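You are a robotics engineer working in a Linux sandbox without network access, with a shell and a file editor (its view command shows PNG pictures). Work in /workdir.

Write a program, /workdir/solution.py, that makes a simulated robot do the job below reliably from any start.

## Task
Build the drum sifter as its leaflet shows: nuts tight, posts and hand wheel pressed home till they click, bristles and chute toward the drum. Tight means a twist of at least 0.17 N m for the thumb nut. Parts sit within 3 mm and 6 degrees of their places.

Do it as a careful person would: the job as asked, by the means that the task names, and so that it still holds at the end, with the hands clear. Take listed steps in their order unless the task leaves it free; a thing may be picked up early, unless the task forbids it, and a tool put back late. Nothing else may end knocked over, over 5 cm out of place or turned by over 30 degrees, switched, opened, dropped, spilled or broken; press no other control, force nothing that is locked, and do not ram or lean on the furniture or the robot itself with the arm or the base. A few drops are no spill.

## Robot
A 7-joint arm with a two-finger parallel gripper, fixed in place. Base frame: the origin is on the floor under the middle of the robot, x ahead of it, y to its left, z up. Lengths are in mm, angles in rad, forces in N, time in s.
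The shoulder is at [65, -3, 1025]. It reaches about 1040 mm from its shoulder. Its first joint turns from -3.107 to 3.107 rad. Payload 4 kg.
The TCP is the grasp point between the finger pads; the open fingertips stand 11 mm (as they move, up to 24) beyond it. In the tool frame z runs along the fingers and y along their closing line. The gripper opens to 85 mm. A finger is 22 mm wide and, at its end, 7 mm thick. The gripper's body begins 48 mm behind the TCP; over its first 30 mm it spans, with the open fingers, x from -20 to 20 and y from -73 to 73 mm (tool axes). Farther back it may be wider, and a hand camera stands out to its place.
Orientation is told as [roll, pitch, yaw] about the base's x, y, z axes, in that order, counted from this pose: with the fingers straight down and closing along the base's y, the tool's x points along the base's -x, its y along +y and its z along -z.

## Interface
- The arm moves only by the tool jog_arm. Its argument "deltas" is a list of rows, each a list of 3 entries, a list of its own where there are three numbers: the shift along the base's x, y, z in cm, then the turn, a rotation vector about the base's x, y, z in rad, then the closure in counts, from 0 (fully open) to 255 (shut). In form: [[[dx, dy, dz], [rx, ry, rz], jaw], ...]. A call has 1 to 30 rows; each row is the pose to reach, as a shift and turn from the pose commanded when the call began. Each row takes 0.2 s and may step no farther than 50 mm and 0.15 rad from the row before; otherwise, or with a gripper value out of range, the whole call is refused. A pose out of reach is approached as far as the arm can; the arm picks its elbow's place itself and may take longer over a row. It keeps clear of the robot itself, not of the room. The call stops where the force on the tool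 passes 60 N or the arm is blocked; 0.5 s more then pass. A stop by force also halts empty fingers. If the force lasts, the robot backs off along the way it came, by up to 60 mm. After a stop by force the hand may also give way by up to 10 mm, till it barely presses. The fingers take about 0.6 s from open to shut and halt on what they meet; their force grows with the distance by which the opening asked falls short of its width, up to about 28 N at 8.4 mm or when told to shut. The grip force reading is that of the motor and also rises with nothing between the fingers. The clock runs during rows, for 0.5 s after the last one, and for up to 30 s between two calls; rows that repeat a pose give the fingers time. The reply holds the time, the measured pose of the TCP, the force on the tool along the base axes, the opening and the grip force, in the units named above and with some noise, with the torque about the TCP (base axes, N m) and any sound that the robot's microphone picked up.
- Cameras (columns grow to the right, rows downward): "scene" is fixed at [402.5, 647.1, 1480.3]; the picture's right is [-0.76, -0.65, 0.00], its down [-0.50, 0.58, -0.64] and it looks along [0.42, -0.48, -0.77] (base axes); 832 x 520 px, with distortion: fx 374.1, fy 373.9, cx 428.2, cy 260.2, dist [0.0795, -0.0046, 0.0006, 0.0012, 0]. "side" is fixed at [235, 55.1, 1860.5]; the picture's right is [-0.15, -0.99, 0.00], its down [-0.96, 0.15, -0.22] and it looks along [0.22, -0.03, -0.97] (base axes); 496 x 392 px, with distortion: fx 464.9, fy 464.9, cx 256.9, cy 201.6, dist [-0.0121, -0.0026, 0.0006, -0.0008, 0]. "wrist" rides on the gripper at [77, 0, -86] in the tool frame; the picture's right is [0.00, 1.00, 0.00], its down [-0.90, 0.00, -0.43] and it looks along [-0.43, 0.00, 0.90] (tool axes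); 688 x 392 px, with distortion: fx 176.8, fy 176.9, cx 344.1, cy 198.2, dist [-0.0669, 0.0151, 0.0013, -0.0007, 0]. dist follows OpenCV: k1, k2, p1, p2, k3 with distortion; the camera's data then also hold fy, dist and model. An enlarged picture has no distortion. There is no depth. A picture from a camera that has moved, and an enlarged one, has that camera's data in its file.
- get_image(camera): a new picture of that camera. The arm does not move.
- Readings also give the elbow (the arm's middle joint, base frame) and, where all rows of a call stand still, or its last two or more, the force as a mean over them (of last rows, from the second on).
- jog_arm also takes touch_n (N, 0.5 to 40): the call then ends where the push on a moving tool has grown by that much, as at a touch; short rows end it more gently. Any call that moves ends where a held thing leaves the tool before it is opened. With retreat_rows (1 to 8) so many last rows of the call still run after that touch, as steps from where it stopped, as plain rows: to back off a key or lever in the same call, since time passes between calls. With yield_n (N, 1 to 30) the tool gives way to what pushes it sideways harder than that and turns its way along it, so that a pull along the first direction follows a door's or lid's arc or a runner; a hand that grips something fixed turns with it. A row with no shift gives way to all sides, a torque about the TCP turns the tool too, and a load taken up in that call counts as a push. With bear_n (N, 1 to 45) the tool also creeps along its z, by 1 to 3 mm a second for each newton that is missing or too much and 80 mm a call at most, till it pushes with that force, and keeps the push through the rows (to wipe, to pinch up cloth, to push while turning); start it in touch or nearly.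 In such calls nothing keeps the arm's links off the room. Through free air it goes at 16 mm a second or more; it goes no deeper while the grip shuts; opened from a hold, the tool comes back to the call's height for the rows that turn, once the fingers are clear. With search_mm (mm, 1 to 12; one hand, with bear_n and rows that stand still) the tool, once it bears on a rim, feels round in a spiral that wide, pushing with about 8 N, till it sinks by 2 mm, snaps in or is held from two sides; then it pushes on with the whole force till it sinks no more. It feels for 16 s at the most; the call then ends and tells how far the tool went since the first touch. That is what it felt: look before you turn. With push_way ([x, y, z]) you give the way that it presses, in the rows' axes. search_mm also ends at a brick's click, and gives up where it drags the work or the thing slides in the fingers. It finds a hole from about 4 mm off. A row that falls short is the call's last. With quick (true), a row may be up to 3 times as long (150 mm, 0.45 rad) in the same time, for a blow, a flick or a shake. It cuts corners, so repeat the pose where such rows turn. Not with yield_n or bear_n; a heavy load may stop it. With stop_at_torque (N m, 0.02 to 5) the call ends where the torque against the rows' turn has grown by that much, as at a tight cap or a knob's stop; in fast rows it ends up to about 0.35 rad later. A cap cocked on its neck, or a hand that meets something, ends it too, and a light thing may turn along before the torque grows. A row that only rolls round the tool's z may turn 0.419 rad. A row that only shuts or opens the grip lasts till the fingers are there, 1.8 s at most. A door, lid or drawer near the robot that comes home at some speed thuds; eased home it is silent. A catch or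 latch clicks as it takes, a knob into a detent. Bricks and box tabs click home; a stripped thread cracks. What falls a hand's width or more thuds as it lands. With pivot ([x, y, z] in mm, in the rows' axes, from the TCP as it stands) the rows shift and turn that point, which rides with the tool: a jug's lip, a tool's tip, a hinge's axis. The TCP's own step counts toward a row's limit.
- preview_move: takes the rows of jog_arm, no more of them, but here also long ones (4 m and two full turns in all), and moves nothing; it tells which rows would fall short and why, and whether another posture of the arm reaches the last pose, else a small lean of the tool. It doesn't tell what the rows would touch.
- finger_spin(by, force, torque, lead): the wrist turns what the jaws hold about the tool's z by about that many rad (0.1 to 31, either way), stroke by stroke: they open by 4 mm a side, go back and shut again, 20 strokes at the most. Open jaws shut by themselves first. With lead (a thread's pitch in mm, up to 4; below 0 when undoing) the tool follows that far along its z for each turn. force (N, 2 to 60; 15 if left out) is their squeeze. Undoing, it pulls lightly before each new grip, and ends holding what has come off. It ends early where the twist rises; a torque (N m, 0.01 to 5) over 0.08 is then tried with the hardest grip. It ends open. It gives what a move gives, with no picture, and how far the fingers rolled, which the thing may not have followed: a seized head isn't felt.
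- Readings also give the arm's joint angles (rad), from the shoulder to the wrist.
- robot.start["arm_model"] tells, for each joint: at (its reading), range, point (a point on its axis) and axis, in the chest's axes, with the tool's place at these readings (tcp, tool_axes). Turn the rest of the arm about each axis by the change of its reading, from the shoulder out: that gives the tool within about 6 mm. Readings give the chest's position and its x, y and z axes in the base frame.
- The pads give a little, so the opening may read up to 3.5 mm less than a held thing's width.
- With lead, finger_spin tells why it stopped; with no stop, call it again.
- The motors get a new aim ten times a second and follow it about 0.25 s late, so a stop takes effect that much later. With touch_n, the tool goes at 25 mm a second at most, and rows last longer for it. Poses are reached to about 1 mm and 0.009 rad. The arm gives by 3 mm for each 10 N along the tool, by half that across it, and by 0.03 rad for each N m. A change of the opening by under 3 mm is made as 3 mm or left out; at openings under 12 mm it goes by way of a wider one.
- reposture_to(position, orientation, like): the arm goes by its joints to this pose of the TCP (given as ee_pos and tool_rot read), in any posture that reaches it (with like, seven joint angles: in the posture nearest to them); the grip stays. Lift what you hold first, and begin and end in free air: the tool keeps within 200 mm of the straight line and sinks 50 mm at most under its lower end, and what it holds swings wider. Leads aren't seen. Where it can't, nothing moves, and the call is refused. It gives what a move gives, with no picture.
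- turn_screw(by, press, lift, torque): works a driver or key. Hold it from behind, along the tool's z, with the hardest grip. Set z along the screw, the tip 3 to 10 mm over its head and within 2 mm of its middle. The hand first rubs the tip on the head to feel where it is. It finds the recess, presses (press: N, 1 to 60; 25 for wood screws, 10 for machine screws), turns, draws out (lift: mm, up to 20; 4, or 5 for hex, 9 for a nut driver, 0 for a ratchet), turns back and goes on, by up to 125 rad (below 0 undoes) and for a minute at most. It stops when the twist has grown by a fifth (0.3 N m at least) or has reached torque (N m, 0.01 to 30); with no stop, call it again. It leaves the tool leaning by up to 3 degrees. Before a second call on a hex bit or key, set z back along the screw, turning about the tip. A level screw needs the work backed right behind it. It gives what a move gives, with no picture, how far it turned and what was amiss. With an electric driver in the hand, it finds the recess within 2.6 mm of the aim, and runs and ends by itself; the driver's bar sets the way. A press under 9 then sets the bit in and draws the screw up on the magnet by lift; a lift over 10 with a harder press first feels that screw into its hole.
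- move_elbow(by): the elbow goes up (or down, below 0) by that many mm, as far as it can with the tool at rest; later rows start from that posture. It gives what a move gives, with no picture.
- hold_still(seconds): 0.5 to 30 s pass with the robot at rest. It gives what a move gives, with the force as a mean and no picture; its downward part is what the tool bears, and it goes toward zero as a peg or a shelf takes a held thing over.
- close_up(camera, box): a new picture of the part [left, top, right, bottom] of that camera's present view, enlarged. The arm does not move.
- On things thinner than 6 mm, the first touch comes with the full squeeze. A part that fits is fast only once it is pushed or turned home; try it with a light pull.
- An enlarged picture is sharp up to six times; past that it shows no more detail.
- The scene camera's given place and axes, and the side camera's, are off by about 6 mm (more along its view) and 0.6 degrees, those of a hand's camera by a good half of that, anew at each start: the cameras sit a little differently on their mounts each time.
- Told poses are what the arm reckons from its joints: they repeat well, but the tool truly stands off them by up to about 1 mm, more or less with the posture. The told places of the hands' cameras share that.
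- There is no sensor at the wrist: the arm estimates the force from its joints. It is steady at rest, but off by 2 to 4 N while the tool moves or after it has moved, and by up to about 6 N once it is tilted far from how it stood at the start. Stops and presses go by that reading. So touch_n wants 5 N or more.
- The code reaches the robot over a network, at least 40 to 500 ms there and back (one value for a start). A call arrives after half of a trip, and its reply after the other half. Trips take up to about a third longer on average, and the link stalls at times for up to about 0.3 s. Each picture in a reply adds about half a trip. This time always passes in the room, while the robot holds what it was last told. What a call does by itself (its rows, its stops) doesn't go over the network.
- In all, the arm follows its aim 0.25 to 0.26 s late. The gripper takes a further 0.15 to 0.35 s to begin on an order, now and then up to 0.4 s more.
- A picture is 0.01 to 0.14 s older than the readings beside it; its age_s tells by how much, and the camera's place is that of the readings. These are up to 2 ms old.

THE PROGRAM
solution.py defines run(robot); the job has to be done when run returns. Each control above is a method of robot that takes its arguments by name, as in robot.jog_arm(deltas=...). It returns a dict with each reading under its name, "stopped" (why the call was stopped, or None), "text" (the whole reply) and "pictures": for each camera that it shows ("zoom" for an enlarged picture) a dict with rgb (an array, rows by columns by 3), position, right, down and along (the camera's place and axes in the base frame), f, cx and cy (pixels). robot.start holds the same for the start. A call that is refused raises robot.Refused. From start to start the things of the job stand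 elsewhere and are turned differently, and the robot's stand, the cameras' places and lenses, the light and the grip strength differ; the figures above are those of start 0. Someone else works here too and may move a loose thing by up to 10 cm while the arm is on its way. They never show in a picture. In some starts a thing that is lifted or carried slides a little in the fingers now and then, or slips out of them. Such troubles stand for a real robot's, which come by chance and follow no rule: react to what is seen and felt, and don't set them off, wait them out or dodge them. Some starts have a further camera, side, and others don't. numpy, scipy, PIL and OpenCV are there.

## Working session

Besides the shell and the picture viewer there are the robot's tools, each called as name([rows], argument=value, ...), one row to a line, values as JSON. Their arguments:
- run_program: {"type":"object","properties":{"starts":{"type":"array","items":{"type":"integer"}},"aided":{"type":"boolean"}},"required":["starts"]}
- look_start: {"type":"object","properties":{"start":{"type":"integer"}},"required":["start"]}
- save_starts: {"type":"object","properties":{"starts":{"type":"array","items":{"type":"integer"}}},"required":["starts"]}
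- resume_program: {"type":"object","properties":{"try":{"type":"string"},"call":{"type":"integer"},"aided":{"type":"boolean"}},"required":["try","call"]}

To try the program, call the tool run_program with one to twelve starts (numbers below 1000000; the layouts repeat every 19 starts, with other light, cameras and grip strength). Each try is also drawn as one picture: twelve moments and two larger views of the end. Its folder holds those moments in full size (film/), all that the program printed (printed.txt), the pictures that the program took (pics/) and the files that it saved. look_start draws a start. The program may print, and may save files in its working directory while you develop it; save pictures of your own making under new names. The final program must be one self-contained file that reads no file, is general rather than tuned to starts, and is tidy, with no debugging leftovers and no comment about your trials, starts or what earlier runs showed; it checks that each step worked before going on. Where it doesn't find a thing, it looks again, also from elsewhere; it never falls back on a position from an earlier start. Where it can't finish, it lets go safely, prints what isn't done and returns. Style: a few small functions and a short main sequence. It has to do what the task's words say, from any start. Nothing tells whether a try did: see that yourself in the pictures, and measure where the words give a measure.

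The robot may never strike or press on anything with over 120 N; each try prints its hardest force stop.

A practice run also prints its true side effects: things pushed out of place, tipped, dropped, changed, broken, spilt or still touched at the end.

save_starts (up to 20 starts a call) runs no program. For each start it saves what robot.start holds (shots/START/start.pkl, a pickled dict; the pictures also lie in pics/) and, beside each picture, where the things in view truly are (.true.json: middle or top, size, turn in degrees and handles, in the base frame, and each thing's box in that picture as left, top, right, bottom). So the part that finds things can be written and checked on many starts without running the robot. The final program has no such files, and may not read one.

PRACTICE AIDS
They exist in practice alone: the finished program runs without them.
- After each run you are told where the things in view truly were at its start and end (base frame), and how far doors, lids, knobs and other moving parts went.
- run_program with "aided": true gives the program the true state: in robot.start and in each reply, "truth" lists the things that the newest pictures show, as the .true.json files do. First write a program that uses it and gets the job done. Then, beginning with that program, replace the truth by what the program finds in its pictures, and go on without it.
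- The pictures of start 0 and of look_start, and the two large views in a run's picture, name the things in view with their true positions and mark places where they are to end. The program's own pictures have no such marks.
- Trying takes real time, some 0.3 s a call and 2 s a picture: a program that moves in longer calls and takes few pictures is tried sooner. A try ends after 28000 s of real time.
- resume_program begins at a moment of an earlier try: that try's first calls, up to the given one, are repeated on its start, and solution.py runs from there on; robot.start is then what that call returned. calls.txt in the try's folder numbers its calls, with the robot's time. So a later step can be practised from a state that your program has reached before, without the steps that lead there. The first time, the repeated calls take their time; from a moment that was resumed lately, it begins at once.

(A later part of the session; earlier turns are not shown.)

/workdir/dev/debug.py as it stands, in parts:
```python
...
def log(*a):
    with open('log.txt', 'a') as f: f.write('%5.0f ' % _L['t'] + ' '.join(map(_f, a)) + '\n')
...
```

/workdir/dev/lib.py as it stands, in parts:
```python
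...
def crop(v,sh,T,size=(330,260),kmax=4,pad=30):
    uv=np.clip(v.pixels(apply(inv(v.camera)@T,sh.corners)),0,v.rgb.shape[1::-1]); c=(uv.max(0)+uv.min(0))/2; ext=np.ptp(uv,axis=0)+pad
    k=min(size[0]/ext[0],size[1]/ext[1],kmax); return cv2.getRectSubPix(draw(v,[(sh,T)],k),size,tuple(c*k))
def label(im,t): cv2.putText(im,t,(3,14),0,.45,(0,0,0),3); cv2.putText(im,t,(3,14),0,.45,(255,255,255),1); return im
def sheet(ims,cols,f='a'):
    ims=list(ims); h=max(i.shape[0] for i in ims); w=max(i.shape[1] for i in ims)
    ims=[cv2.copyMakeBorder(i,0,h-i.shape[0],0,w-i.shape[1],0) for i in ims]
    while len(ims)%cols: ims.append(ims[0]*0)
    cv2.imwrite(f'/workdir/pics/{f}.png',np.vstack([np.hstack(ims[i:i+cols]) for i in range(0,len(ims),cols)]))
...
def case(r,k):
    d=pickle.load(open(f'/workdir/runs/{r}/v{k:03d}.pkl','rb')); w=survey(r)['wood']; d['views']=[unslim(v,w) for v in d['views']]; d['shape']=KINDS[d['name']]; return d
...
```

run_program(starts=[3,12,13,14,15,17,7])

```text
start 3: the program ran to its end; ended at 1013 s after 554 calls; force stops 0; side effects: none; picture: runs/017_start3/film.png
truly, at the start (base frame, mm): long catch pan middle [384.0, 230.0, 755.0], turned 128.0 degrees; short catch pan middle [392.0, 93.0, 755.0], turned -97.0 degrees; drum stand middle [605.0, 505.0, 799.0], turned -90.0 degrees; axle keeper middle [420.0, 579.0, 746.0], turned 1.0 degrees; drum stand middle [605.0, 455.0, 799.0], turned -90.0 degrees; axle keeper middle [606.0, 384.0, 755.0], turned -157.0 degrees; mesh drum middle [376.0, -145.0, 802.0], turned 180.0 degrees; drum brush middle [559.0, -103.0, 758.0], turned -88.0 degrees; feed hopper middle [397.0, 402.0, 787.0], turned -2.0 degrees; thumb nut middle [784.0, 458.0, 747.0], turned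 146.0 degrees; thumb nut middle [725.0, 418.0, 747.0], turned 113.0 degrees; thumb nut middle [534.0, 449.0, 756.0], turned 81.0 degrees; thumb nut middle [328.0, 399.0, 747.0], turned 114.0 degrees; hand wheel middle [747.0, -289.0, 752.0], turned 38.0 degrees; metal post middle [663.0, -48.0, 824.0], turned -88.0 degrees; metal post middle [665.0, -98.0, 824.0], turned -88.0 degrees
truly, at the end (base frame, mm): long catch pan middle [574.0, 191.0, 773.0], turned 90.0 degrees; short catch pan middle [573.0, 86.0, 773.0], turned 90.0 degrees; drum stand middle [574.0, 277.0, 808.0], turned -90.0 degrees; axle keeper middle [574.0, 277.0, 864.0], turned -90.0 degrees; drum stand middle [572.0, 36.0, 808.0], turned -90.0 degrees; axle keeper middle [572.0, 37.0, 864.0], turned 90.0 degrees; mesh drum middle [573.0, 146.0, 852.0], turned 180.0 degrees; drum brush middle [559.0, -103.0, 758.0], turned -88.0 degrees; feed hopper middle [397.0, 402.0, 787.0], turned -2.0 degrees; thumb nut middle [784.0, 458.0, 747.0], turned 146.0 degrees; thumb nut middle [547.0, 277.0, 877.0], turned 75.0 degrees; thumb nut middle [534.0, 449.0, 756.0], turned 81.0 degrees; thumb nut middle [328.0, 399.0, 747.0], turned 114.0 degrees; hand wheel middle [747.0, -289.0, 752.0], turned 38.0 degrees; metal post middle [663.0, -48.0, 824.0], turned -88.0 degrees; metal post middle [665.0, -98.0, 824.0], turned -88.0 degrees
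Not done: the nut and all after it.
robot s 1013 real 1353

start 12: the program ran to its end; ended at 1589 s after 672 calls; force stops 0; side effects: none; picture: runs/017_start12/film.png
truly, at the start (base frame, mm): long catch pan middle [350.0, 228.0, 755.0], turned -11.0 degrees; short catch pan middle [346.0, 91.0, 755.0], turned -105.0 degrees; drum stand middle [541.0, 519.0, 799.0], turned -85.0 degrees; axle keeper middle [588.0, 354.0, 755.0], turned 83.0 degrees; drum stand middle [546.0, 469.0, 799.0], turned -85.0 degrees; axle keeper middle [446.0, 383.0, 755.0], turned 74.0 degrees; mesh drum middle [341.0, -132.0, 802.0], turned -172.0 degrees; drum brush middle [483.0, -100.0, 758.0], turned -91.0 degrees; feed hopper middle [332.0, 444.0, 787.0], turned -8.0 degrees; thumb nut middle [722.0, 429.0, 747.0], turned -152.0 degrees; thumb nut middle [508.0, 588.0, 747.0], turned 6.0 degrees; thumb nut middle [665.0, 381.0, 747.0], turned -77.0 degrees; thumb nut middle [395.0, 611.0, 747.0], turned -164.0 degrees; hand wheel middle [464.0, -261.0, 752.0], turned 175.0 degrees; metal post middle [590.0, -52.0, 824.0], turned -91.0 degrees; metal post middle [589.0, -102.0, 824.0], turned -91.0 degrees
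truly, at the end (base frame, mm): long catch pan middle [523.0, 182.0, 773.0], turned -90.0 degrees; short catch pan middle [525.0, 76.0, 773.0], turned 91.0 degrees; drum stand middle [523.0, 265.0, 808.0], turned -90.0 degrees; axle keeper middle [524.0, 25.0, 864.0], turned 90.0 degrees; drum stand middle [525.0, 25.0, 808.0], turned -89.0 degrees; axle keeper middle [523.0, 264.0, 864.0], turned 90.0 degrees; mesh drum middle [524.0, 134.0, 852.0], turned -179.0 degrees; drum brush middle [483.0, -100.0, 758.0], turned -91.0 degrees; feed hopper middle [332.0, 444.0, 787.0], turned -8.0 degrees; thumb nut middle [551.0, 265.0, 877.0], turned 87.0 degrees; thumb nut middle [350.0, 229.0, 747.0], turned -138.0 degrees; thumb nut middle [497.0, 265.0, 877.0], turned 137.0 degrees; thumb nut middle [395.0, 611.0, 747.0], turned -164.0 degrees; hand wheel middle [464.0, -261.0, 752.0], turned 175.0 degrees; metal post middle [590.0, -52.0, 824.0], turned -91.0 degrees; metal post middle [589.0, -102.0, 824.0], turned -91.0 degrees
Not done: the nut and all after it.
robot s 1589 real 2387

start 13: the program ran to its end; ended at 477 s after 288 calls; force stops 0; side effects: none; picture: runs/017_start13/film.png
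truly, at the start (base frame, mm): long catch pan middle [341.0, 145.0, 755.0], turned 85.0 degrees; short catch pan middle [325.0, 28.0, 755.0], turned -89.0 degrees; drum stand middle [555.0, 405.0, 799.0], turned -90.0 degrees; axle keeper middle [675.0, 298.0, 746.0], turned 167.0 degrees; drum stand middle [555.0, 355.0, 799.0], turned -90.0 degrees; axle keeper middle [528.0, 453.0, 746.0], turned -80.0 degrees; mesh drum middle [324.0, -211.0, 802.0], turned 179.0 degrees; drum brush middle [502.0, -206.0, 758.0], turned -90.0 degrees; feed hopper middle [327.0, 349.0, 787.0], turned 16.0 degrees; thumb nut middle [665.0, 382.0, 747.0], turned 47.0 degrees; thumb nut middle [753.0, 396.0, 747.0], turned -80.0 degrees; thumb nut middle [494.0, 250.0, 756.0], turned 146.0 degrees; thumb nut middle [643.0, 99.0, 747.0], turned -88.0 degrees; hand wheel middle [753.0, -288.0, 752.0], turned -108.0 degrees; metal post middle [608.0, -155.0, 824.0], turned -90.0 degrees; metal post middle [608.0, -205.0, 824.0], turned -90.0 degrees
truly, at the end (base frame, mm): long catch pan middle [339.0, 146.0, 755.0], turned 84.0 degrees; short catch pan middle [325.0, 28.0, 755.0], turned -89.0 degrees; drum stand middle [555.0, 405.0, 799.0], turned -90.0 degrees; axle keeper middle [675.0, 298.0, 746.0], turned 167.0 degrees; drum stand middle [555.0, 355.0, 799.0], turned -90.0 degrees; axle keeper middle [528.0, 453.0, 746.0], turned -80.0 degrees; mesh drum middle [324.0, -211.0, 802.0], turned 179.0 degrees; drum brush middle [502.0, -206.0, 758.0], turned -90.0 degrees; feed hopper middle [327.0, 349.0, 787.0], turned 16.0 degrees; thumb nut middle [665.0, 382.0, 747.0], turned 47.0 degrees; thumb nut middle [753.0, 396.0, 747.0], turned -80.0 degrees; thumb nut middle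 [494.0, 250.0, 756.0], turned 146.0 degrees; thumb nut middle [643.0, 99.0, 747.0], turned -88.0 degrees; hand wheel middle [753.0, -288.0, 752.0], turned -108.0 degrees; metal post middle [608.0, -155.0, 824.0], turned -90.0 degrees; metal post middle [368.0, 125.0, 771.0], turned 59.0 degrees
Not done: the post and all after it.
robot s 477 real 702

start 14: the program crashed; ended at 215 s after 107 calls; force stops 0; side effects: dr post3 is still touched; picture: runs/017_start14/film.png
truly, at the start (base frame, mm): long catch pan middle [402.0, 251.0, 755.0], turned 8.0 degrees; short catch pan middle [379.0, 135.0, 755.0], turned -103.0 degrees; drum stand middle [589.0, 521.0, 799.0], turned -87.0 degrees; axle keeper middle [532.0, 593.0, 746.0], turned 121.0 degrees; drum stand middle [592.0, 471.0, 799.0], turned -87.0 degrees; axle keeper middle [688.0, 365.0, 746.0], turned -176.0 degrees; mesh drum middle [383.0, -118.0, 802.0], turned -171.0 degrees; drum brush middle [556.0, -134.0, 758.0], turned -95.0 degrees; feed hopper middle [408.0, 567.0, 761.0], turned -168.0 degrees; thumb nut middle [532.0, 422.0, 756.0], turned -84.0 degrees; thumb nut middle [771.0, 423.0, 747.0], turned 100.0 degrees; thumb nut middle [695.0, 191.0, 747.0], turned 73.0 degrees; thumb nut middle [478.0, 423.0, 756.0], turned -22.0 degrees; hand wheel middle [528.0, -252.0, 761.0], turned 25.0 degrees; metal post middle [666.0, -93.0, 824.0], turned -95.0 degrees; metal post middle [662.0, -143.0, 824.0], turned -95.0 degrees
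truly, at the end (base frame, mm): long catch pan middle [402.0, 251.0, 755.0], turned 8.0 degrees; short catch pan middle [379.0, 135.0, 755.0], turned -103.0 degrees; drum stand middle [589.0, 521.0, 799.0], turned -87.0 degrees; axle keeper middle [532.0, 593.0, 746.0], turned 121.0 degrees; drum stand middle [592.0, 471.0, 799.0], turned -87.0 degrees; axle keeper middle [688.0, 365.0, 746.0], turned -176.0 degrees; mesh drum middle [383.0, -118.0, 802.0], turned -171.0 degrees; drum brush middle [556.0, -134.0, 758.0], turned -95.0 degrees; feed hopper middle [408.0, 567.0, 761.0], turned -168.0 degrees; thumb nut middle [532.0, 422.0, 756.0], turned -84.0 degrees; thumb nut middle [771.0, 423.0, 747.0], turned 100.0 degrees; thumb nut middle [695.0, 191.0, 747.0], turned 73.0 degrees; thumb nut middle [478.0, 423.0, 756.0], turned -22.0 degrees; hand wheel middle [528.0, -252.0, 761.0], turned 25.0 degrees; metal post middle [666.0, -93.0, 824.0], turned -95.0 degrees; metal post middle [662.0, -143.0, 824.0], turned -95.0 degrees
Traceback (most recent call last):
  File "solution.py", line 1198, in run
    if not install(bench, part, spot):
           ~~~~~~~^^^^^^^^^^^^^^^^^^^
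  File "solution.py", line 1175, in install
    park(bench, upright @ shift(*-place_of(move.goal)) @ move.goal, move.grip.width)
    ~~~~^^^^^^^^^^^^^^^^^^^^^^^^^^^^^^^^^^^^^^^^^^^^^^^^^^^^^^^^^^^^^^^^^^^^^^^^^^^^
  File "solution.py", line 1147, in park
    advance(bench.arm, shift(z=-3) @ goal @ inv(bench.hold), -UP, 5, 1.5)
    ~~~~~~~^^^^^^^^^^^^^^^^^^^^^^^^^^^^^^^^^^^^^^^^^^^^^^^^^^^^^^^^^^^^^^
  File "solution.py", line 1083, in advance
    arm.slide(shift(*way * 4) @ target, step, touch_n=force)
    ~~~~~~~~~^^^^^^^^^^^^^^^^^^^^^^^^^^^^^^^^^^^^^^^^^^^^^^^
  File "solution.py", line 638, in slide
    return self.follow(line(self.pose, target, step), **options)
           ~~~~~~~~~~~^^^^^^^^^^^^^^^^^^^^^^^^^^^^^^^^^^^^^^^^^^
  File "solution.py", line 627, in follow
    self.note(self.robot.jog_arm(deltas=rows, **options))
              ~~~~~~~~~~~~~~~~~~^^^^^^^^^^^^^^^^^^^^^^^^
Refused: row 1 steps farther than a row can; nothing moved

start 15: the program did not end by itself; ended at 49 s after 49 calls; force stops 0; side effects: none; picture: runs/017_start15/film.png
truly, at the start (base frame, mm): long catch pan middle [351.0, 151.0, 755.0], turned -171.0 degrees; short catch pan middle [339.0, 25.0, 755.0], turned -91.0 degrees; drum stand middle [532.0, 471.0, 799.0], turned -85.0 degrees; axle keeper middle [542.0, 371.0, 755.0], turned -85.0 degrees; drum stand middle [537.0, 421.0, 799.0], turned -85.0 degrees; axle keeper middle [651.0, 510.0, 746.0], turned -2.0 degrees; mesh drum middle [351.0, -174.0, 802.0], turned 179.0 degrees; drum brush middle [502.0, -156.0, 758.0], turned -90.0 degrees; feed hopper middle [337.0, 355.0, 787.0], turned 0.0 degrees; thumb nut middle [647.0, 345.0, 747.0], turned -161.0 degrees; thumb nut middle [742.0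, 360.0, 747.0], turned -159.0 degrees; thumb nut middle [703.0, 424.0, 747.0], turned 141.0 degrees; thumb nut middle [340.0, 463.0, 747.0], turned -155.0 degrees; hand wheel middle [516.0, -301.0, 753.0], turned 164.0 degrees; metal post middle [608.0, -105.0, 824.0], turned -90.0 degrees; metal post middle [608.0, -155.0, 824.0], turned -90.0 degrees
truly, at the end (base frame, mm): long catch pan middle [351.0, 151.0, 755.0], turned -171.0 degrees; short catch pan middle [339.0, 25.0, 755.0], turned -91.0 degrees; drum stand middle [532.0, 471.0, 799.0], turned -85.0 degrees; axle keeper middle [542.0, 371.0, 755.0], turned -85.0 degrees; drum stand middle [537.0, 421.0, 799.0], turned -85.0 degrees; axle keeper middle [651.0, 510.0, 746.0], turned -2.0 degrees; mesh drum middle [351.0, -174.0, 802.0], turned 179.0 degrees; drum brush middle [502.0, -156.0, 758.0], turned -90.0 degrees; feed hopper middle [337.0, 355.0, 787.0], turned 0.0 degrees; thumb nut middle [647.0, 345.0, 747.0], turned -161.0 degrees; thumb nut middle [742.0, 360.0, 747.0], turned -159.0 degrees; thumb nut middle [703.0, 424.0, 747.0], turned 141.0 degrees; thumb nut middle [340.0, 463.0, 747.0], turned -155.0 degrees; hand wheel middle [516.0, -301.0, 753.0], turned 164.0 degrees; metal post middle [608.0, -105.0, 824.0], turned -90.0 degrees; metal post middle [608.0, -155.0, 824.0], turned -90.0 degrees

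start 17: the program ran to its end; ended at 1600 s after 512 calls; force stops 0; side effects: none; picture: runs/017_start17/film.png
truly, at the start (base frame, mm): long catch pan middle [387.0, 114.0, 755.0], turned -59.0 degrees; short catch pan middle [391.0, -37.0, 755.0], turned -98.0 degrees; drum stand middle [605.0, 405.0, 799.0], turned -90.0 degrees; axle keeper middle [695.0, 477.0, 746.0], turned -17.0 degrees; drum stand middle [605.0, 355.0, 799.0], turned -90.0 degrees; axle keeper middle [569.0, 279.0, 755.0], turned -119.0 degrees; mesh drum middle [374.0, -238.0, 802.0], turned -180.0 degrees; drum brush middle [533.0, -227.0, 758.0], turned -98.0 degrees; feed hopper middle [391.0, 311.0, 787.0], turned 4.0 degrees; thumb nut middle [322.0, 298.0, 747.0], turned 32.0 degrees; thumb nut middle [517.0, 490.0, 747.0], turned 155.0 degrees; thumb nut middle [733.0, 290.0, 747.0], turned -107.0 degrees; thumb nut middle [425.0, 464.0, 747.0], turned 69.0 degrees; hand wheel middle [685.0, -360.0, 752.0], turned 3.0 degrees; metal post middle [658.0, -155.0, 824.0], turned -90.0 degrees; metal post middle [658.0, -205.0, 824.0], turned -90.0 degrees
truly, at the end (base frame, mm): long catch pan middle [387.0, 114.0, 755.0], turned -59.0 degrees; short catch pan middle [391.0, -37.0, 755.0], turned -98.0 degrees; drum stand middle [576.0, 165.0, 808.0], turned -90.0 degrees; axle keeper middle [576.0, 165.0, 864.0], turned -90.0 degrees; drum stand middle [575.0, -75.0, 808.0], turned -90.0 degrees; axle keeper middle [576.0, -75.0, 864.0], turned -90.0 degrees; mesh drum middle [576.0, 34.0, 852.0], turned 180.0 degrees; drum brush middle [533.0, -227.0, 758.0], turned -98.0 degrees; feed hopper middle [391.0, 311.0, 787.0], turned 4.0 degrees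; thumb nut middle [602.0, -76.0, 877.0], turned 147.0 degrees; thumb nut middle [549.0, 164.0, 877.0], turned 60.0 degrees; thumb nut middle [548.0, -76.0, 877.0], turned -91.0 degrees; thumb nut middle [603.0, 164.0, 877.0], turned 128.0 degrees; hand wheel middle [575.0, -109.0, 852.0], turned 180.0 degrees; metal post middle [658.0, -155.0, 824.0], turned -90.0 degrees; metal post middle [658.0, -205.0, 824.0], turned -90.0 degrees
robot s 1600 real 2447

start 7: the program did not end by itself; ended at 45 s after 49 calls; force stops 0; side effects: none; picture: runs/017_start7/film.png
truly, at the start (base frame, mm): long catch pan middle [364.0, 189.0, 755.0], turned -86.0 degrees; short catch pan middle [317.0, 34.0, 755.0], turned 120.0 degrees; drum stand middle [555.0, 455.0, 799.0], turned -90.0 degrees; axle keeper middle [447.0, 396.0, 755.0], turned -85.0 degrees; drum stand middle [555.0, 405.0, 799.0], turned -90.0 degrees; axle keeper middle [409.0, 529.0, 746.0], turned -119.0 degrees; mesh drum middle [349.0, -195.0, 802.0], turned 178.0 degrees; drum brush middle [716.0, -340.0, 749.0], turned 169.0 degrees; feed hopper middle [302.0, 356.0, 762.0], turned 2.0 degrees; thumb nut middle [510.0, 297.0, 756.0], turned 170.0 degrees; thumb nut middle [698.0, 351.0, 747.0], turned 1.0 degrees; thumb nut middle [641.0, 334.0, 747.0], turned -133.0 degrees; thumb nut middle [644.0, 32.0, 747.0], turned 113.0 degrees; hand wheel middle [760.0, -195.0, 752.0], turned 165.0 degrees; metal post middle [608.0, -105.0, 824.0], turned -90.0 degrees; metal post middle [608.0, -155.0, 824.0], turned -90.0 degrees
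truly, at the end (base frame, mm): long catch pan middle [364.0, 189.0, 755.0], turned -86.0 degrees; short catch pan middle [317.0, 34.0, 755.0], turned 120.0 degrees; drum stand middle [555.0, 455.0, 799.0], turned -90.0 degrees; axle keeper middle [447.0, 396.0, 755.0], turned -85.0 degrees; drum stand middle [555.0, 405.0, 799.0], turned -90.0 degrees; axle keeper middle [409.0, 529.0, 746.0], turned -119.0 degrees; mesh drum middle [349.0, -195.0, 802.0], turned 178.0 degrees; drum brush middle [716.0, -340.0, 749.0], turned 169.0 degrees; feed hopper middle [302.0, 356.0, 762.0], turned 2.0 degrees; thumb nut middle [510.0, 297.0, 756.0], turned 170.0 degrees; thumb nut middle [698.0, 351.0, 747.0], turned 1.0 degrees; thumb nut middle [641.0, 334.0, 747.0], turned -133.0 degrees; thumb nut middle [644.0, 32.0, 747.0], turned 113.0 degrees; hand wheel middle [760.0, -195.0, 752.0], turned 165.0 degrees; metal post middle [608.0, -105.0, 824.0], turned -90.0 degrees; metal post middle [608.0, -155.0, 824.0], turned -90.0 degrees
```

```bash
cd /workdir; cat > lg.sh <<'E'
#!/bin/bash
# lg.sh run from to [grep -v pattern]
awk -v a=$2 -v b=$3 '$1>=a && $1<=b' /workdir/runs/$1/log.txt | grep -v "${4:-circle/travel\| real \|pick/grip\|pick/travel\|base track\| change \|release\|<module>\|fit_in/align}" | sed 's/\.0\b//g; s/0\.000/0/g; s/, /,/g' | cut -c1-${5:-190}
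E
chmod +x lg.sh; grep PART runs/017_start17/log.txt | cut -c1-50; cat runs/017_start15/printed.txt | tail -3; free -m | head -2; ./lg.sh 017_start17 1400 1600
```

```text
  105 ==== PART stand <120.0 0.0 18.0 | 0.000 0.00
  185 ==== PART stand <-120.0 0.0 18.0 | 0.000 0.0
  236 ==== PART drum <0.0 0.0 112.0 | 0.000 0.000 
  279 ==== PART keeper <120.0 0.0 118.0 | 0.000 0.
  322 ==== PART keeper <-120.0 0.0 118.0 | 0.000 0
  368 ==== PART nut <-120.0 -27.0 130.0 | 0.000 0.
  628 ==== PART nut <-120.0 27.0 130.0 | 0.000 0.0
 1035 ==== PART nut <120.0 -27.0 130.0 | 0.000 0.0
 1313 ==== PART nut <120.0 27.0 130.0 | 0.000 0.00
 1548 ==== PART wheel <141.0 0.0 112.0 | 0.000 1.5
               total        used        free      shared  buff/cache   available
Mem:            3984         350        3115          13         742        3633
 1407   . fit_in/screw [601.8,-74.9,902.8] F [1.4,0.7,-0.2] w 34.4 q [0.8,-0.6,1.2,-2.8] fingers rolled: 14.137 strokes: 6
 1480   . fit_in/screw [601.9,-75.8,900.5] F [0.2,0.3,0.5] w 32.6 q [0.9,-0.6,1.2,-3] fingers rolled: 15.882 strokes: 6
 1540   . fit_in/screw [601.9,-75.5,899.5] F [1,-0.4,0.8] w 32.6 q [0.2,-0.2,1.1,-0.7] fingers rolled: 9.477 strokes: 6 stopped: the twist at the wrist rose to the torque asked for
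 1548 found nut 53.4 [0.58,0.58] <600.3 -75.9 869.7 | -0.074 -0.046 -1.586> moved [-0.3,-0.5,0.4] pics [141,142]
 1548 offset nut 0.569 0.427 0.0783 True
 1548 ==== PART wheel <141 0 112 | 0 1.571 0>
 1556 found wheel 65.6 [0.41,0.39] <683.3 -357.9 740.8 | 0.051 -0.010 -0.511> moved [-3.5,1.9,4.3] pics [143,144]
 1556 offset wheel 148 250 1.52 False
 1556 plan 21.3 w 46.5 gc 0 lean [47.8,45] q [[0.9,1.4,-1.9,0.6],[0.6,1.5,0.8,1.2]]
 1564 found wheel hover [0.47] <683.3 -358.1 740.8 | 0.049 0.044 -2.346> moved [-0,-0.2,0] pics [145]
 1567   . pick [663.5,-379.9,783.4] F [-0.2,0.7,0.1] w 58.5 q [-0.5,-0.3,1.3,1.8] 
 1569   . pick [675.7,-366,766.7] F [-2.2,2.1,0.9] w 58.5 q [-0.5,-0.3,1.3,1.8] 
 1572 goal 4.96
 1574   . travel/straighten [675.8,-366,801] F [-1,0,-1.1] w 47.7 q [-0.1,-0.7,1.4,1.9] out of reach,approached as far as the arm can: row 1
 1580   . align/travel [572.9,-153.1,875.8] F [-0.2,1.9,0.3] w 47.7 q [0.3,-0.8,1.7,-0.7] 
 1580 hold 0 0.25/0.23 <2.8 0.7 -1.8 | -0.001 0.001 -0> pic 147
 1582 hold 0 0.24/0.21 <0.2 -0 -0.6 | 0 -0.002 -0> pic 149
 1588   . click/advance [574.9,-122,863.1] F [0.2,0.9,2.6] w 47.7 q [0.3,-0.8,1.6,-0.7] heard: snap stopped in row 18 TOUCH
 1597 found wheel 65.6 [0.36,0.16] <574.1 -95.2 853.7 | 1.201 -1.214 1.201> moved [-0.5,4.6,0.9] pics [150,151]
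 1597 offset wheel 2.36 -1.02 0.00744 True
```

```bash
cd /workdir; ./lg.sh 017_start17 628 1035 '' 150 | grep -v 'pick \|goal\|straighten'; echo; grep 'PART' runs/017_start3/log.txt | cut -c1-40 | tail -3;  ./lg.sh 017_start3 700 1013 '' 150 | grep -v 'pick \|goal\|straighten' | tail -32
```

```text
  628 found nut 53.4 [0.55,0.56] <545.8 164.7 870.2 | -0.065 -0.057 -1.571> moved [-1.1,-0.1,0.9] pics [66,67]
  628 offset nut 1.05 0.924 0.0783 True
  628 ==== PART nut <-120 27 130 | 0 0 0>
  636 found nut 53.4 [0.63,0.63] <422.8 464.6 740.3 | -0 0 -2.042> moved [-0.5,-0.1,0.9] pics [68,69]
  636 offset nut 348 -129 0 False
  636 plan 2 w 22 gc 0 lean [0,0] q [[0,0.9,-0.7,1.3],[0,1.1,0,1.3]]
  641 found nut hover [0.21] <423.2 464.8 740.4 | -0 0 -1.524> moved [0.4,0.2,0.1] pics [70]
  648 found nut 53.4 [0.57,0.56] <422.9 465.1 739.8 | -0.022 0.062 -2.294> moved [0.4,0.2,-0.6] pics [71,72]
  648 offset nut 348 -130 0.0525 False
  648 plan 2.28 w 22 gc 0 lean [3,0] q [[0.1,0.9,-0.8,1.3],[0,1.1,0,1.3]]
  653 found nut hover [0.2] <423.1 465.1 739.8 | 0.003 0.058 -1.518> moved [0.2,0,0.1] pics [73]
  659 found nut 53.4 [0.6,0.6] <423.8 463.8 740.5 | 0 -0 1.359> moved [0.7,-1,0.8] pics [74,75]
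  659 offset nut 347 -129 0 False
  659 plan 1.95 w 22 gc 0 lean [0,0] q [[-0,0.9,-0.5,1.3],[0,1.1,0,1.3]]
  664 found nut hover [0.32] <423.4 464.9 740.6 | 0 -0 -1.795> moved [-0.4,1.1,0.1] pics [76]
  677   . align/travel [601.2,164.6,937.7] F [0.6,0.9,-0.3] w 22.9 q [0.4,-0.3,1.3,-1.4] 
  677 hold 0 0.55/0.48 <0.7 0.8 -2.1 | -0.001 -0.018 -0.001> pic 78
  679 hold 0 0.56/0.48 <0.7 0.2 -0.6 | -0 -0.005 -0.001> pic 80
  683   . screw/advance [601.2,167.2,912.6] F [0.3,0.9,1.9] w 22.9 q [0.4,-0.3,1.2,-1.4] stopped in row 9 TOUCH
  684   . fit_in [601.3,166.8,918.7] F [1.5,1.1,-1] w 22.9 q [0.4,-0.2,1.2,-1.4] 
  688   . align/travel [598.1,166,935.6] F [0.3,0.7,-1.8] w 22.9 q [-0.1,0,1.2,0.2] 
  688 hold 1 0.33/0.42 <0.1 -1.8 0.4 | 0.003 0.009 -0.003> pic 82
  690 hold 0 0.52/0.44 <-0.4 0.1 -0.4 | 0 -0.002 -0.001> pic 84
  694   . screw/advance [599.3,164.5,912.5] F [0.7,0.8,1.7] w 22.9 q [-0.1,0,1.2,0.2] stopped in row 8 TOUCH
  695   . fit_in [599.6,164.8,919.4] F [1.8,1.2,-1] w 22.9 q [-0.1,0,1.2,0.2] 
  696   . align/travel [600,164.2,935.2] F [0.9,1,-0.9] w 22.9 q [-0.1,0.1,1.2,0.4] 
  696 hold 0 0.52/0.45 <0.4 -0.2 0.3 | 0.001 0.004 -0.001> pic 86
  698 hold 0 0.53/0.45 <-0.4 0.4 -0.5 | 0 0.002 -0> pic 88
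  702   . screw/advance [600.4,164.1,912.5] F [0.9,1.2,1.7] w 22.9 q [-0.1,0.1,1.2,0.4] stopped in row 9 TOUCH
  703   . fit_in [600,164.3,919.3] F [0.4,0.7,-0.3] w 22.9 q [-0.1,0.1,1.2,0.4] 
  706   . park/travel [384.7,114.4,791.1] F [1.2,0.6,-0.5] w 22.9 q [-0,0,0.4,-0.1] 
  706 hold 0 0.58/0.50 <0.2 0.1 -0.1 | 0.001 -0.003 -0> pic 89
  710   . park/advance [385.4,113.9,774.4] F [0.4,0.7,1.7] w 22.9 q [-0,0,0.3,-0.1] stopped in row 14 TOUCH
  720 found nut 53.4 [0.58,0.45] <383.8 113.5 744.7 | 0 -0 2.638> moved [-2.5,-1,-2.8] pics [90,91]
  720 offset nut 222 -125 0 False
  720 plan 0.542 w 22 gc 0 lean [0,0] q [[0,0.4,0.6,2.2],[0,1.1,-1.3,1.3]]
  726 found nut hover [0.59] <384.3 114 744.7 | 0 -0 2.884> moved [0.5,0.5,0.1] pics [92]
  736   . align/travel [600.2,165.2,935.9] F [1.2,0.6,0.8] w 21.1 q [-0.1,0.1,1.2,0.4] 
  736 hold 0 0.46/0.40 <1 -1 -1.1 | 0 -0.014 -0> pic 94
  738 hold 0 0.47/0.40 <0.4 -0 -0.4 | 0 -0.002 -0> pic 96
  742   . screw/advance [599,162.9,912.4] F [1,1.5,0.2] w 21.1 q [-0.1,0.1,1.1,0.4] stopped in row 9 TOUCH
  743   . fit_in [599.6,164.2,919.6] F [0.6,0.6,-0.3] w 21.1 q [-0.1,0.1,1.2,0.4] 
  747   . align/travel [597.5,165.5,935.7] F [1.2,0.9,0.6] w 21.1 q [0.2,-0.1,1.2,-1] 
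  747 hold 0 0.53/0.45 <0.1 1.5 -0.4 | 0.001 -0.004 -0> pic 98
  749 hold 0 0.52/0.44 <0.1 0.1 -0.2 | -0.001 -0.001 -0.001> pic 100
  753   . screw/advance [598.3,167.3,912.1] F [0.7,1.8,1.4] w 21.1 q [0.2,-0.2,1.2,-1] stopped in row 8 TOUCH
  754   . fit_in [600.1,168.1,919] F [0.7,0.5,-1.6] w 21.1 q [0.2,-0.1,1.2,-1] 
  756   . align/travel [601.3,167.7,935.1] F [-1,-0.3,0.5] w 21.1 q [0.4,-0.3,1.3,-1.7] 
  756 hold 0 0.51/0.44 <0.9 0.3 -0 | 0 0.001 -0> pic 102
  758 hold 0 0.51/0.43 <0.1 0 -0.3 | -0.001 0.001 -0> pic 104
  762   . screw/advance [601.8,167.4,911.6] F [1.2,0.1,0.7] w 21.1 q [0.4,-0.3,1.2,-1.7] stopped in row 8 TOUCH
  763   . fit_in [601.3,169.1,918.8] F [1.3,0.5,-0.7] w 21.1 q [0.4,-0.3,1.2,-1.7] 
  771   . park/travel [385,111.5,791.3] F [0.6,1.7,0.7] w 21.1 q [-0.5,0.6,0.5,0.7] 
  771 hold 0 0.52/0.44 <0.6 -2.1 0.1 | -0.002 -0 -0.001> pic 105
  775   . park/advance [385.3,111,774.4] F [1.4,0.6,0.7] w 21.1 q [-0.4,0.6,0.4,0.7] stopped in row 13 TOUCH
  786 found nut 53.4 [0.55,0.39] <383.6 108.8 744.3 | -0.286 -0.047 -0.688> moved [-0.2,-3.9,-3.4] pics [106,107]
  786 offset nut 223 -125 0.284 False
  786 plan 1.77 w 22 gc 0 lean [16.3,0] q [[-0.4,0.7,-0.6,2],[0,1.1,-1.3,1.3]]
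  792 found nut hover [0.5] <383.9 108.7 744.3 | -0.251 -0.204 -1.739> moved [0.3,-0.1,0] pics [108]
  803   . align/travel [601.3,165.7,936.1] F [0.3,0.8,0] w 22.6 q [-0.2,0.2,1.2,1.4] 
  803 hold 5 0.42/0.51 <1.5 -1 -1.1 | -0.001 0.255 -0> pic 110
  805   . align/travel [599.7,168.9,935.6] F [-0.5,0.4,-0.8] w 22.6 q [-0.2,0.4,1.2,1.5] 
  805 hold 0 0.36/0.31 <0.7 0.4 -0.4 | 0 0.006 -0> pic 112
  811   . screw/advance [599.7,168.2,903.9] F [0.6,-0.1,0.9] w 21.1 q [-0.2,0.4,1.1,1.4] stopped in row 12 TOUCH
  880   . fit_in/screw [598.9,168.9,903.6] F [0.5,0,0] w 32.6 q [1,-0.5,1.2,-3] fingers rolled: 17.628 strokes: 6
  913   . fit_in/screw [598.5,171.6,912.1] F [-1.1,1.4,0.9] w 0 q [0.2,0.1,1.1,-0.3] fingers rolled: 3.142 strokes: 2 stopped: the grip shut on nothin
  915   . fit_in/screw [598.5,171.5,912.1] F [-1.2,1.5,0.7] w 0 q [0.2,0.1,1.1,-0.3] fingers rolled: 0 strokes: 0 stopped: the jaws are shut,and hold 
  917   . fit_in/screw [598.5,171.5,912.1] F [-1.2,1.6,0.6] w 0 q [0.2,0.1,1.1,-0.3] fingers rolled: 0 strokes: 0 stopped: the jaws are shut,and hold 
  926 found nut 53.4 [0.56,0.35] <599.5 164 872.5 | -0.196 -0.038 -2.699> moved [0.1,-0.9,3.2] pics [113,114]
  926 offset nut 0.937 3.16 0.144 False
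  926 plan 0.166 w 22 gc 0 lean [8.3,0] q [[-0,1.4,1.2,1],[0,1.1,-1.3,1.3]]
  932 found nut hover [0.6] <599.7 164.2 872.6 | 0.121 0.133 2.240> moved [0.2,0.1,0] pics [115]
  940   . screw/advance [604.8,166.1,901.4] F [0.6,-0.2,-0.2] w 23.7 q [0.3,-0.2,1.4,-1.1] stopped in row 5 TOUCH
 1000   . fit_in/screw [606.4,165.7,902.3] F [-1.1,-0.2,-0.6] w 35.1 q [0.7,-0.5,1.5,-2.8] fingers rolled: 14.486 strokes: 6
 1027   . fit_in/screw [605.5,165.2,902.7] F [-0.3,0.4,0] w 32.6 q [0.3,-0.2,1.4,-1.4] fingers rolled: 2.339 strokes: 3 stopped: the twist at the wris
 1035 found nut 53.4 [0.51,0.56] <602 164.2 870.1 | -0.043 -0.094 -1.558> moved [1.4,-0.5,0.8] pics [116,117]
 1035 offset nut 1.44 0.771 0.0934 True
 1035 ==== PART nut <120 -27 130 | 0 0 0>

  365 ==== PART keeper <120.0 0.0 118.0 
  408 ==== PART keeper <-120.0 0.0 118.0
  511 ==== PART nut <-120.0 -27.0 130.0 
  954 found nut None [0.29] <397.9 442.4 753 | 1.712 -0.718 0.345> moved [-117.5,31,3.7] pics []
  963 found nut 53.4 [0.37,0.34] <412.5 434.7 774.2 | 0.932 -1.776 1.471> moved [15.4,-8,21.9] pics [125,126]
  964   . locate/sweep [459.3,295.2,1064.5] F [-0.5,0.1,0.7] w 28.8 q [1.6,0.8,1.7,1] 
  968   . locate/sweep [-28.9,318.7,1064.9] F [-1,2.3,-0.6] w 28.8 q [0.4,0.1,1,-1.5] out of reach,approached as far as the arm can: row 16 (row 16: t
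  970   . locate/sweep [72.3,339.2,1065.3] F [-1.6,2,0.6] w 28.8 q [0.6,0.2,1,-1.7] 
  971   . locate/sweep [198.9,310.3,1065.2] F [-2,1.1,1.2] w 28.8 q [0.8,0.2,1,-1.8] 
  973   . locate/sweep [304.6,237,1065.3] F [-2.4,0.6,1.5] w 28.8 q [0.9,0.3,1.1,-1.9] 
  974   . locate/sweep [375.1,126.9,1065.1] F [-0.7,1.2,1] w 28.8 q [0.9,0.4,1.1,-2] 
  976   . locate/sweep [399.9,-0.2,1064.7] F [-1.9,0.7,-0.1] w 28.8 q [1,0.5,1.2,-2.2] 
  977   . locate/sweep [374.8,-127.6,1065.2] F [-0.4,-0.2,0.1] w 28.8 q [1,0.6,1.2,-2.3] 
  979   . locate/sweep [304.3,-235.8,1064.3] F [0.8,-0.8,-0.1] w 28.8 q [1,0.7,1.3,-2.4] 
  984   . locate/sweep [381.4,-457.8,1064.8] F [-0.2,1.8,0.7] w 28.8 q [1.6,1,1.9,1] 
  985   . locate/sweep [463.1,-389.8,1065.4] F [-0.5,1.4,-0.7] w 28.8 q [1.6,1,1.9,1] 
  987   . locate/sweep [529.7,-304.6,1065.2] F [0.7,1.9,1.3] w 28.8 q [1.6,1,1.9,1] 
  988   . locate/sweep [579.1,-210.3,1065] F [-1.4,1.8,-0.8] w 28.8 q [1.6,1,1.9,1] 
  990   . locate/sweep [610.3,-107.4,1065] F [1.7,1.7,0.2] w 28.8 q [1.6,1,1.9,1] 
  991   . locate/sweep [619.6,0.4,1064.7] F [-0.1,0.7,1.9] w 28.8 q [1.6,1,1.9,1] 
  993   . locate/sweep [609.6,107.1,1064.5] F [-1,1.8,0] w 28.8 q [1.6,1,1.9,1] 
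  994   . locate/sweep [579.7,209,1065.5] F [-0.5,-0.5,1] w 28.8 q [1.6,1,1.9,1.1] 
  996   . locate/sweep [567.7,232.2,1065.4] F [-0.4,2,0] w 28.8 q [1.6,1,1.9,1.1] out of reach,approached as far as the arm can: row 1 (row 1: joint 1
  996   . locate/sweep [567.6,232.2,1065.7] F [-0.2,0.9,0.5] w 28.8 q [1.7,1,1.8,1.1] out of reach,approached as far as the arm can: row 1 (row 1: joi
  997   . locate/sweep [559.5,239.7,1065] F [-2.7,0.1,2.1] w 28.8 q [1.7,1,1.8,1] out of reach,approached as far as the arm can: row 1 (row 1: joint 1
  998   . locate/sweep [555.8,242.8,1065.8] F [-2.1,2,0.7] w 28.8 q [1.7,1,1.8,1] out of reach,approached as far as the arm can: row 1 (row 1: joint 1
  999   . locate/sweep [547.6,249.5,1066.5] F [0.3,1.9,-0.9] w 28.8 q [1.7,0.9,1.8,1.1] out of reach,approached as far as the arm can: row 1 (row 1: j
 1000   . locate/sweep [528,261.4,1066.3] F [-0.6,2.4,0.5] w 28.8 q [1.7,0.9,1.8,1] out of reach,approached as far as the arm can: row 1 (row 1: joint
 1001   . locate/sweep [496.4,278.1,1067] F [0.6,0.7,2.1] w 28.8 q [1.6,0.9,1.7,1] out of reach,approached as far as the arm can: row 2 (row 2: joint 
 1002   . locate/sweep [453,293.8,1066.8] F [-1.7,1,1.5] w 28.8 q [1.7,0.8,1.7,1] out of reach,approached as far as the arm can: row 2 (row 2: joint 1
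 1002 found nut None [0.29] <402.3 440.1 745.9 | 1.512 -0.515 -1.926> moved [-17.2,12.2,-25] pics []
 1011 found nut 53.4 [0.37,0.09] <413.9 435.8 746.3 | 1.609 0.786 -0.697> moved [18.6,-11.1,-2.9] pics [127,128]
 1011 offset nut 212 -131 1.74 True
 1011 plan 1.02e+03 w 22 gc 0 lean [99.6,0] q [[1.8,1.8,2.3,1.7],[-0,1.1,-1.1,1.3]]
 1011 plan 1.02e+03 w 22 gc 4 lean [69.8,30] q [[2,1.3,2.9,2.1],[1,0.6,0.5,2.1]]
```

```bash
cd /workdir/dev; cat > cr.py <<'E'
from lib import *
r=sys.argv[1]; cols=int(sys.argv[2]); ims=[]
for k in sys.argv[3:]:
    if ':' in k: r,k=k.split(':')
    d=case(r,int(k)); T,s=max(d['found'][::-1],key=lambda f:f[1])
    for v in d['views']: ims.append(label(crop(v,d['shape'],T,(1500//cols,1200//cols),4,40),f'{k} {s:.2f}'))
sheet(ims,cols)
E
OMP_NUM_THREADS=1 python3 cr.py 017_start17 5 68 70 78 80 82 110 116 143 145 147 150
```

```text
(no output)
```

View /workdir/pics/a.png

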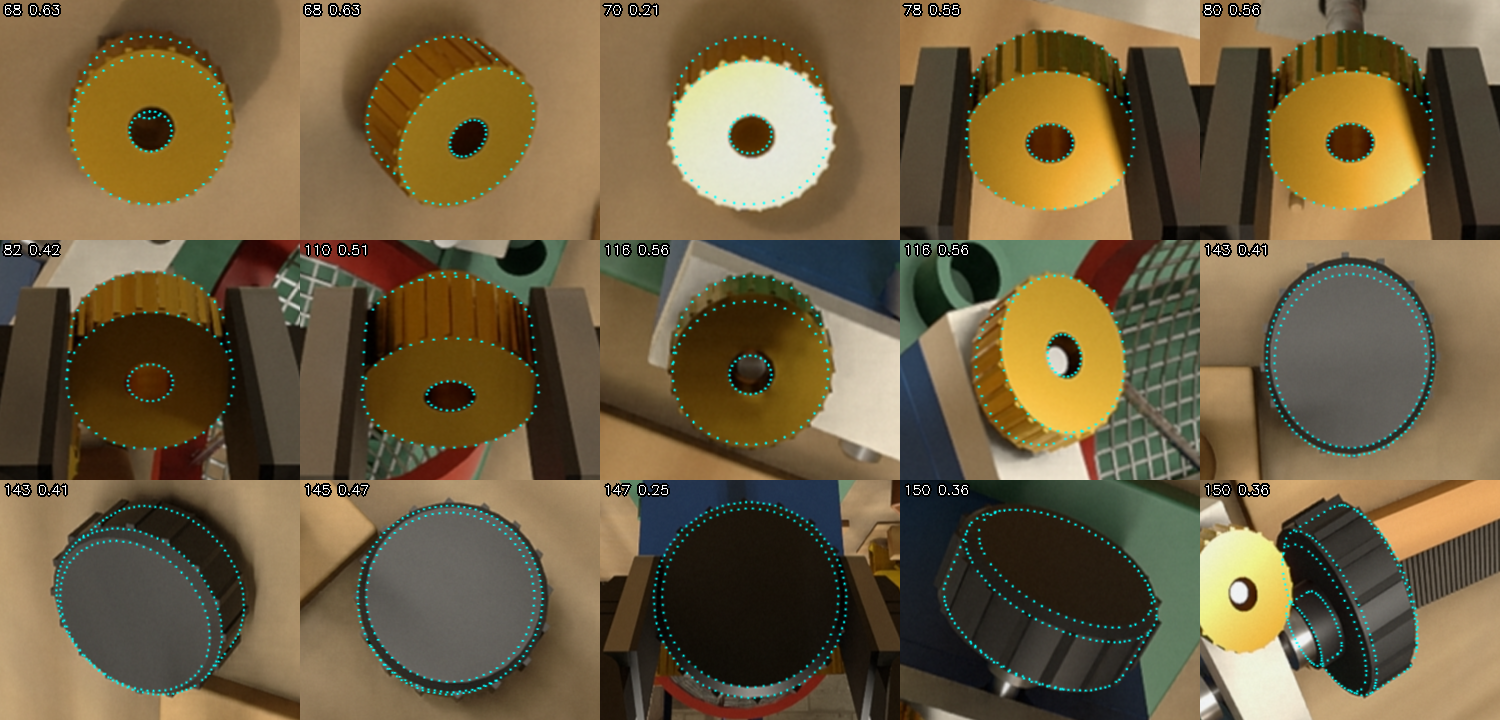

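```bash
cd /workdir; for r in 017_start17 017_start12 017_start3; do echo $r; sed -n '/PART nut/,$p' runs/$r/log.txt | grep 'PART\|screw\|offset\|LOST\|park/adv\|pick/grip.* w 2[0-4]' | awk '!($1>628 && $1<1035 && "'$r'"=="017_start17")' | sed 's/F \[[^]]*\]//; s/q \[[^]]*\]//; s/stopped in row [0-9]* //; s/fingers rolled/r/; s/, /,/g; s/  */ /g; s/fit_in.//; s/strokes//' | cut -c1-100 | head -48; done
```

```text
017_start17
 368 ==== PART nut <-120.0 -27.0 130.0 | 0.000 0.000 0.000>
 376 offset nut 326 -130 0 False
 387 offset nut 326 -129 0 False
 400 offset nut 326 -129 0.0504 False
 411 . pick/grip [516.5,491.2,769.2] w 22.6 
 424 . screw/advance [546.3,166.8,911.6] w 22.6 TOUCH
 434 . screw/advance [545.7,164.4,911.5] w 22.6 TOUCH
 443 . screw/advance [546.9,164.5,905.0] w 21.1 TOUCH
 506 . screw [547.6,164.3,902.8] w 32.6 r: 16.057 : 6
 578 . screw [547.7,164.8,900.7] w 32.6 r: 15.708 : 6
 617 . screw [546.2,164.3,900.0] w 32.6 r: 5.864 : 4 stopped: the twist at the wrist rose to the tor
 628 offset nut 1.05 0.924 0.0783 True
 628 ==== PART nut <-120.0 27.0 130.0 | 0.000 0.000 0.000>
 1035 offset nut 1.44 0.771 0.0934 True
 1035 ==== PART nut <120.0 -27.0 130.0 | 0.000 0.000 0.000>
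 1042 offset nut 409 -129 1.49e-08 False
 1055 . pick/grip [725.4,290.0,774.1] w 21.5 
 1066 . park/advance [387.9,106.6,778.2] w 21.5 TOUCH
 1076 offset nut 249 -125 0 False
 1092 . pick/grip [386.0,113.7,773.6] w 22.9 
 1104 . screw/advance [547.9,-74.1,905.5] w 22.9 TOUCH
 1164 . screw [547.9,-74.8,903.3] w 34.4 r: 14.486 : 6
 1234 . screw [547.4,-74.3,900.2] w 32.6 r: 15.708 : 6
 1293 . screw [548.0,-75.2,899.5] w 32.6 r: 7.645 : 6 stopped: the twist at the wrist rose to the to
 1300 offset nut 0.908 0.519 0.101 True
 1313 offset nut 1.03 0.49 0.0975 True
 1313 ==== PART nut <120.0 27.0 130.0 | 0.000 0.000 0.000>
 1322 offset nut 466 -130 0.13 False
 1334 . pick/grip [321.4,299.0,768.5] w 22.9 
 1348 . screw/advance [602.3,-73.4,904.8] w 22.9 TOUCH
 1407 . screw [601.8,-74.9,902.8] w 34.4 r: 14.137 : 6
 1480 . screw [601.9,-75.8,900.5] w 32.6 r: 15.882 : 6
 1540 . screw [601.9,-75.5,899.5] w 32.6 r: 9.477 : 6 stopped: the twist at the wrist rose to the to
 1548 offset nut 0.569 0.427 0.0783 True
 1548 ==== PART wheel <141.0 0.0 112.0 | 0.000 1.571 0.000>
 1556 offset wheel 148 250 1.52 False
 1597 offset wheel 2.36 -1.02 0.00744 True
017_start12
 636 ==== PART nut <-120.0 -27.0 130.0 | 0.000 0.000 0.000>
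 646 offset nut 205 -128 0.119 False
 661 . pick/grip [664.8,378.1,770.4] w 21.5 
 675 . screw/advance [495.1,268.8,912.8] w 21.2 TOUCH
 684 . screw/advance [495.3,267.0,906.5] w 21.2 TOUCH
 746 . screw [496.3,265.8,906.4] w 32.5 r: 14.661 : 6
 812 . screw [496.0,266.7,912.0] w 0 r: 11.432 : 5 stopped: the grip shut on nothing
 815 . screw [496.0,266.8,912.0] w 0 r: 0.0 : 0 stopped: the jaws are shut,and hold nothing
 817 . screw [496.0,266.8,912.0] w 0 r: 0.0 : 0 stopped: the jaws are shut,and hold nothing
 825 offset nut 1.26 3.54 0 False
 838 . pick/grip [497.7,263.3,902.6] w 21.2 
 839 . screw/advance [497.7,263.3,902.6] w 21.2 TOUCH
 896 . screw [497.8,264.1,902.9] w 32.5 r: 12.182 : 6 stopped: the twist at the wrist rose to the to
 903 offset nut 0.808 2.04 0.0885 True
 903 ==== PART nut <-120.0 27.0 130.0 | 0.000 0.000 0.000>
 911 offset nut 236 -127 0 False
 924 . pick/grip [718.7,423.0,772.8] w 21.2 
 934 . park/advance [344.1,230.5,773.0] w 21.2 TOUCH
 943 offset nut 206 -121 0 False
 957 offset nut 206 -130 0 False
 969 . pick/grip [351.2,225.4,767.7] w 21.5 
 982 . screw/advance [549.1,263.7,910.2] w 21.5 TOUCH
 991 . screw/advance [549.7,264.1,910.2] w 21.5 TOUCH
 999 . screw/advance [550.0,263.6,910.3] w 21.5 TOUCH
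 1008 . park/advance [348.0,226.2,768.0] w 21.5 TOUCH
 1015 offset nut 201 -121 2.11e-08 False
 1036 offset nut 205 -130 2.58e-08 False
 1048 . pick/grip [350.3,225.3,768.0] w 21.2 
 1062 . screw/advance [551.6,264.5,904.0] w 21.2 TOUCH
 1123 . screw [550.7,264.7,904.7] w 32.5 r: 15.359 : 6
 1194 . screw [550.4,264.9,904.8] w 32.5 r: 15.708 : 6
 1244 . screw [550.7,264.8,905.6] w 32.5 r: 7.208 : 5 stopped: the twist at the wrist rose to the to
 1253 offset nut 0.618 2.23 0 True
 1253 ==== PART nut <120.0 -27.0 130.0 | 0.000 0.000 0.000>
 1260 offset nut 564 -128 0 False
 1276 . pick/grip [511.4,582.0,772.6] w 21.2 
 1287 . park/advance [354.5,229.4,772.7] w 21.2 TOUCH
 1298 offset nut 251 -130 0.0916 False
 1311 . pick/grip [350.4,224.5,767.6] w 22.3 
 1328 . screw/advance [495.0,24.4,908.4] w 22.3 TOUCH
 1336 . screw/advance [494.7,25.2,907.9] w 22 TOUCH
 1345 . screw/advance [495.0,24.5,907.6] w 21.5 TOUCH
 1355 . park/advance [349.7,225.3,765.3] w 21.5 TOUCH
 1362 offset nut 252 -121 0 False
 1376 offset nut 250 -128 1.49e-08 False
 1388 . pick/grip [350.5,225.0,770.0] w 22.9 
 1399 . screw/advance [495.7,25.2,912.1] w 22.9 TOUCH
 1409 . screw/advance [495.7,23.2,912.1] w 22.9 TOUCH
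017_start3
 511 ==== PART nut <-120.0 -27.0 130.0 | 0.000 0.000 0.000>
 520 offset nut 233 -129 0 False
 532 . pick/grip [723.4,414.2,771.7] w 21.6 
 543 . park/advance [381.6,233.8,771.4] w 21.6 TOUCH
 551 offset nut 164 -124 0 False
 561 . pick/grip [388.8,230.4,774.6] w 21.6 
 570 . screw/advance [548.5,266.3,917.0] w 21.6 TOUCH
 578 . screw/advance [548.8,266.2,916.8] w 21.6 TOUCH
 587 . screw/advance [549.0,264.7,916.9] w 21.6 TOUCH
 595 . park/advance [386.0,230.4,774.7] w 21.2 TOUCH
 602 offset nut 166 -124 0 False
 613 . pick/grip [386.4,228.1,773.8] w 21.6 
 622 . screw/advance [548.7,265.9,916.1] w 21.6 TOUCH
 630 . screw/advance [549.0,266.0,916.2] w 21.6 TOUCH
 639 . screw/advance [548.8,265.5,916.0] w 21.6 TOUCH
 650 . park/advance [386.5,231.7,774.0] w 21.6 TOUCH
 658 offset nut 165 -129 2.98e-08 False
 669 . pick/grip [388.9,227.8,769.2] w 22 
 680 . screw/advance [548.6,264.5,905.3] w 21.6 TOUCH
 739 . screw [547.7,266.0,902.1] w 32.4 r: 14.312 : 6
 810 . screw [547.9,266.0,898.1] w 32.4 r: 15.708 : 6
 869 . screw [548.0,265.8,898.1] w 32.4 r: 8.081 : 6 stopped: the twist at the wrist rose to the tor
 876 offset nut 1.42 2.29 0.258 True
 887 . pick/grip [553.5,264.5,900.7] w 22.8 
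 890 LOST nut <547.4 266.6 740.5 | 0.305 -0.011 2.764>
 1011 offset nut 212 -131 1.74 True
```

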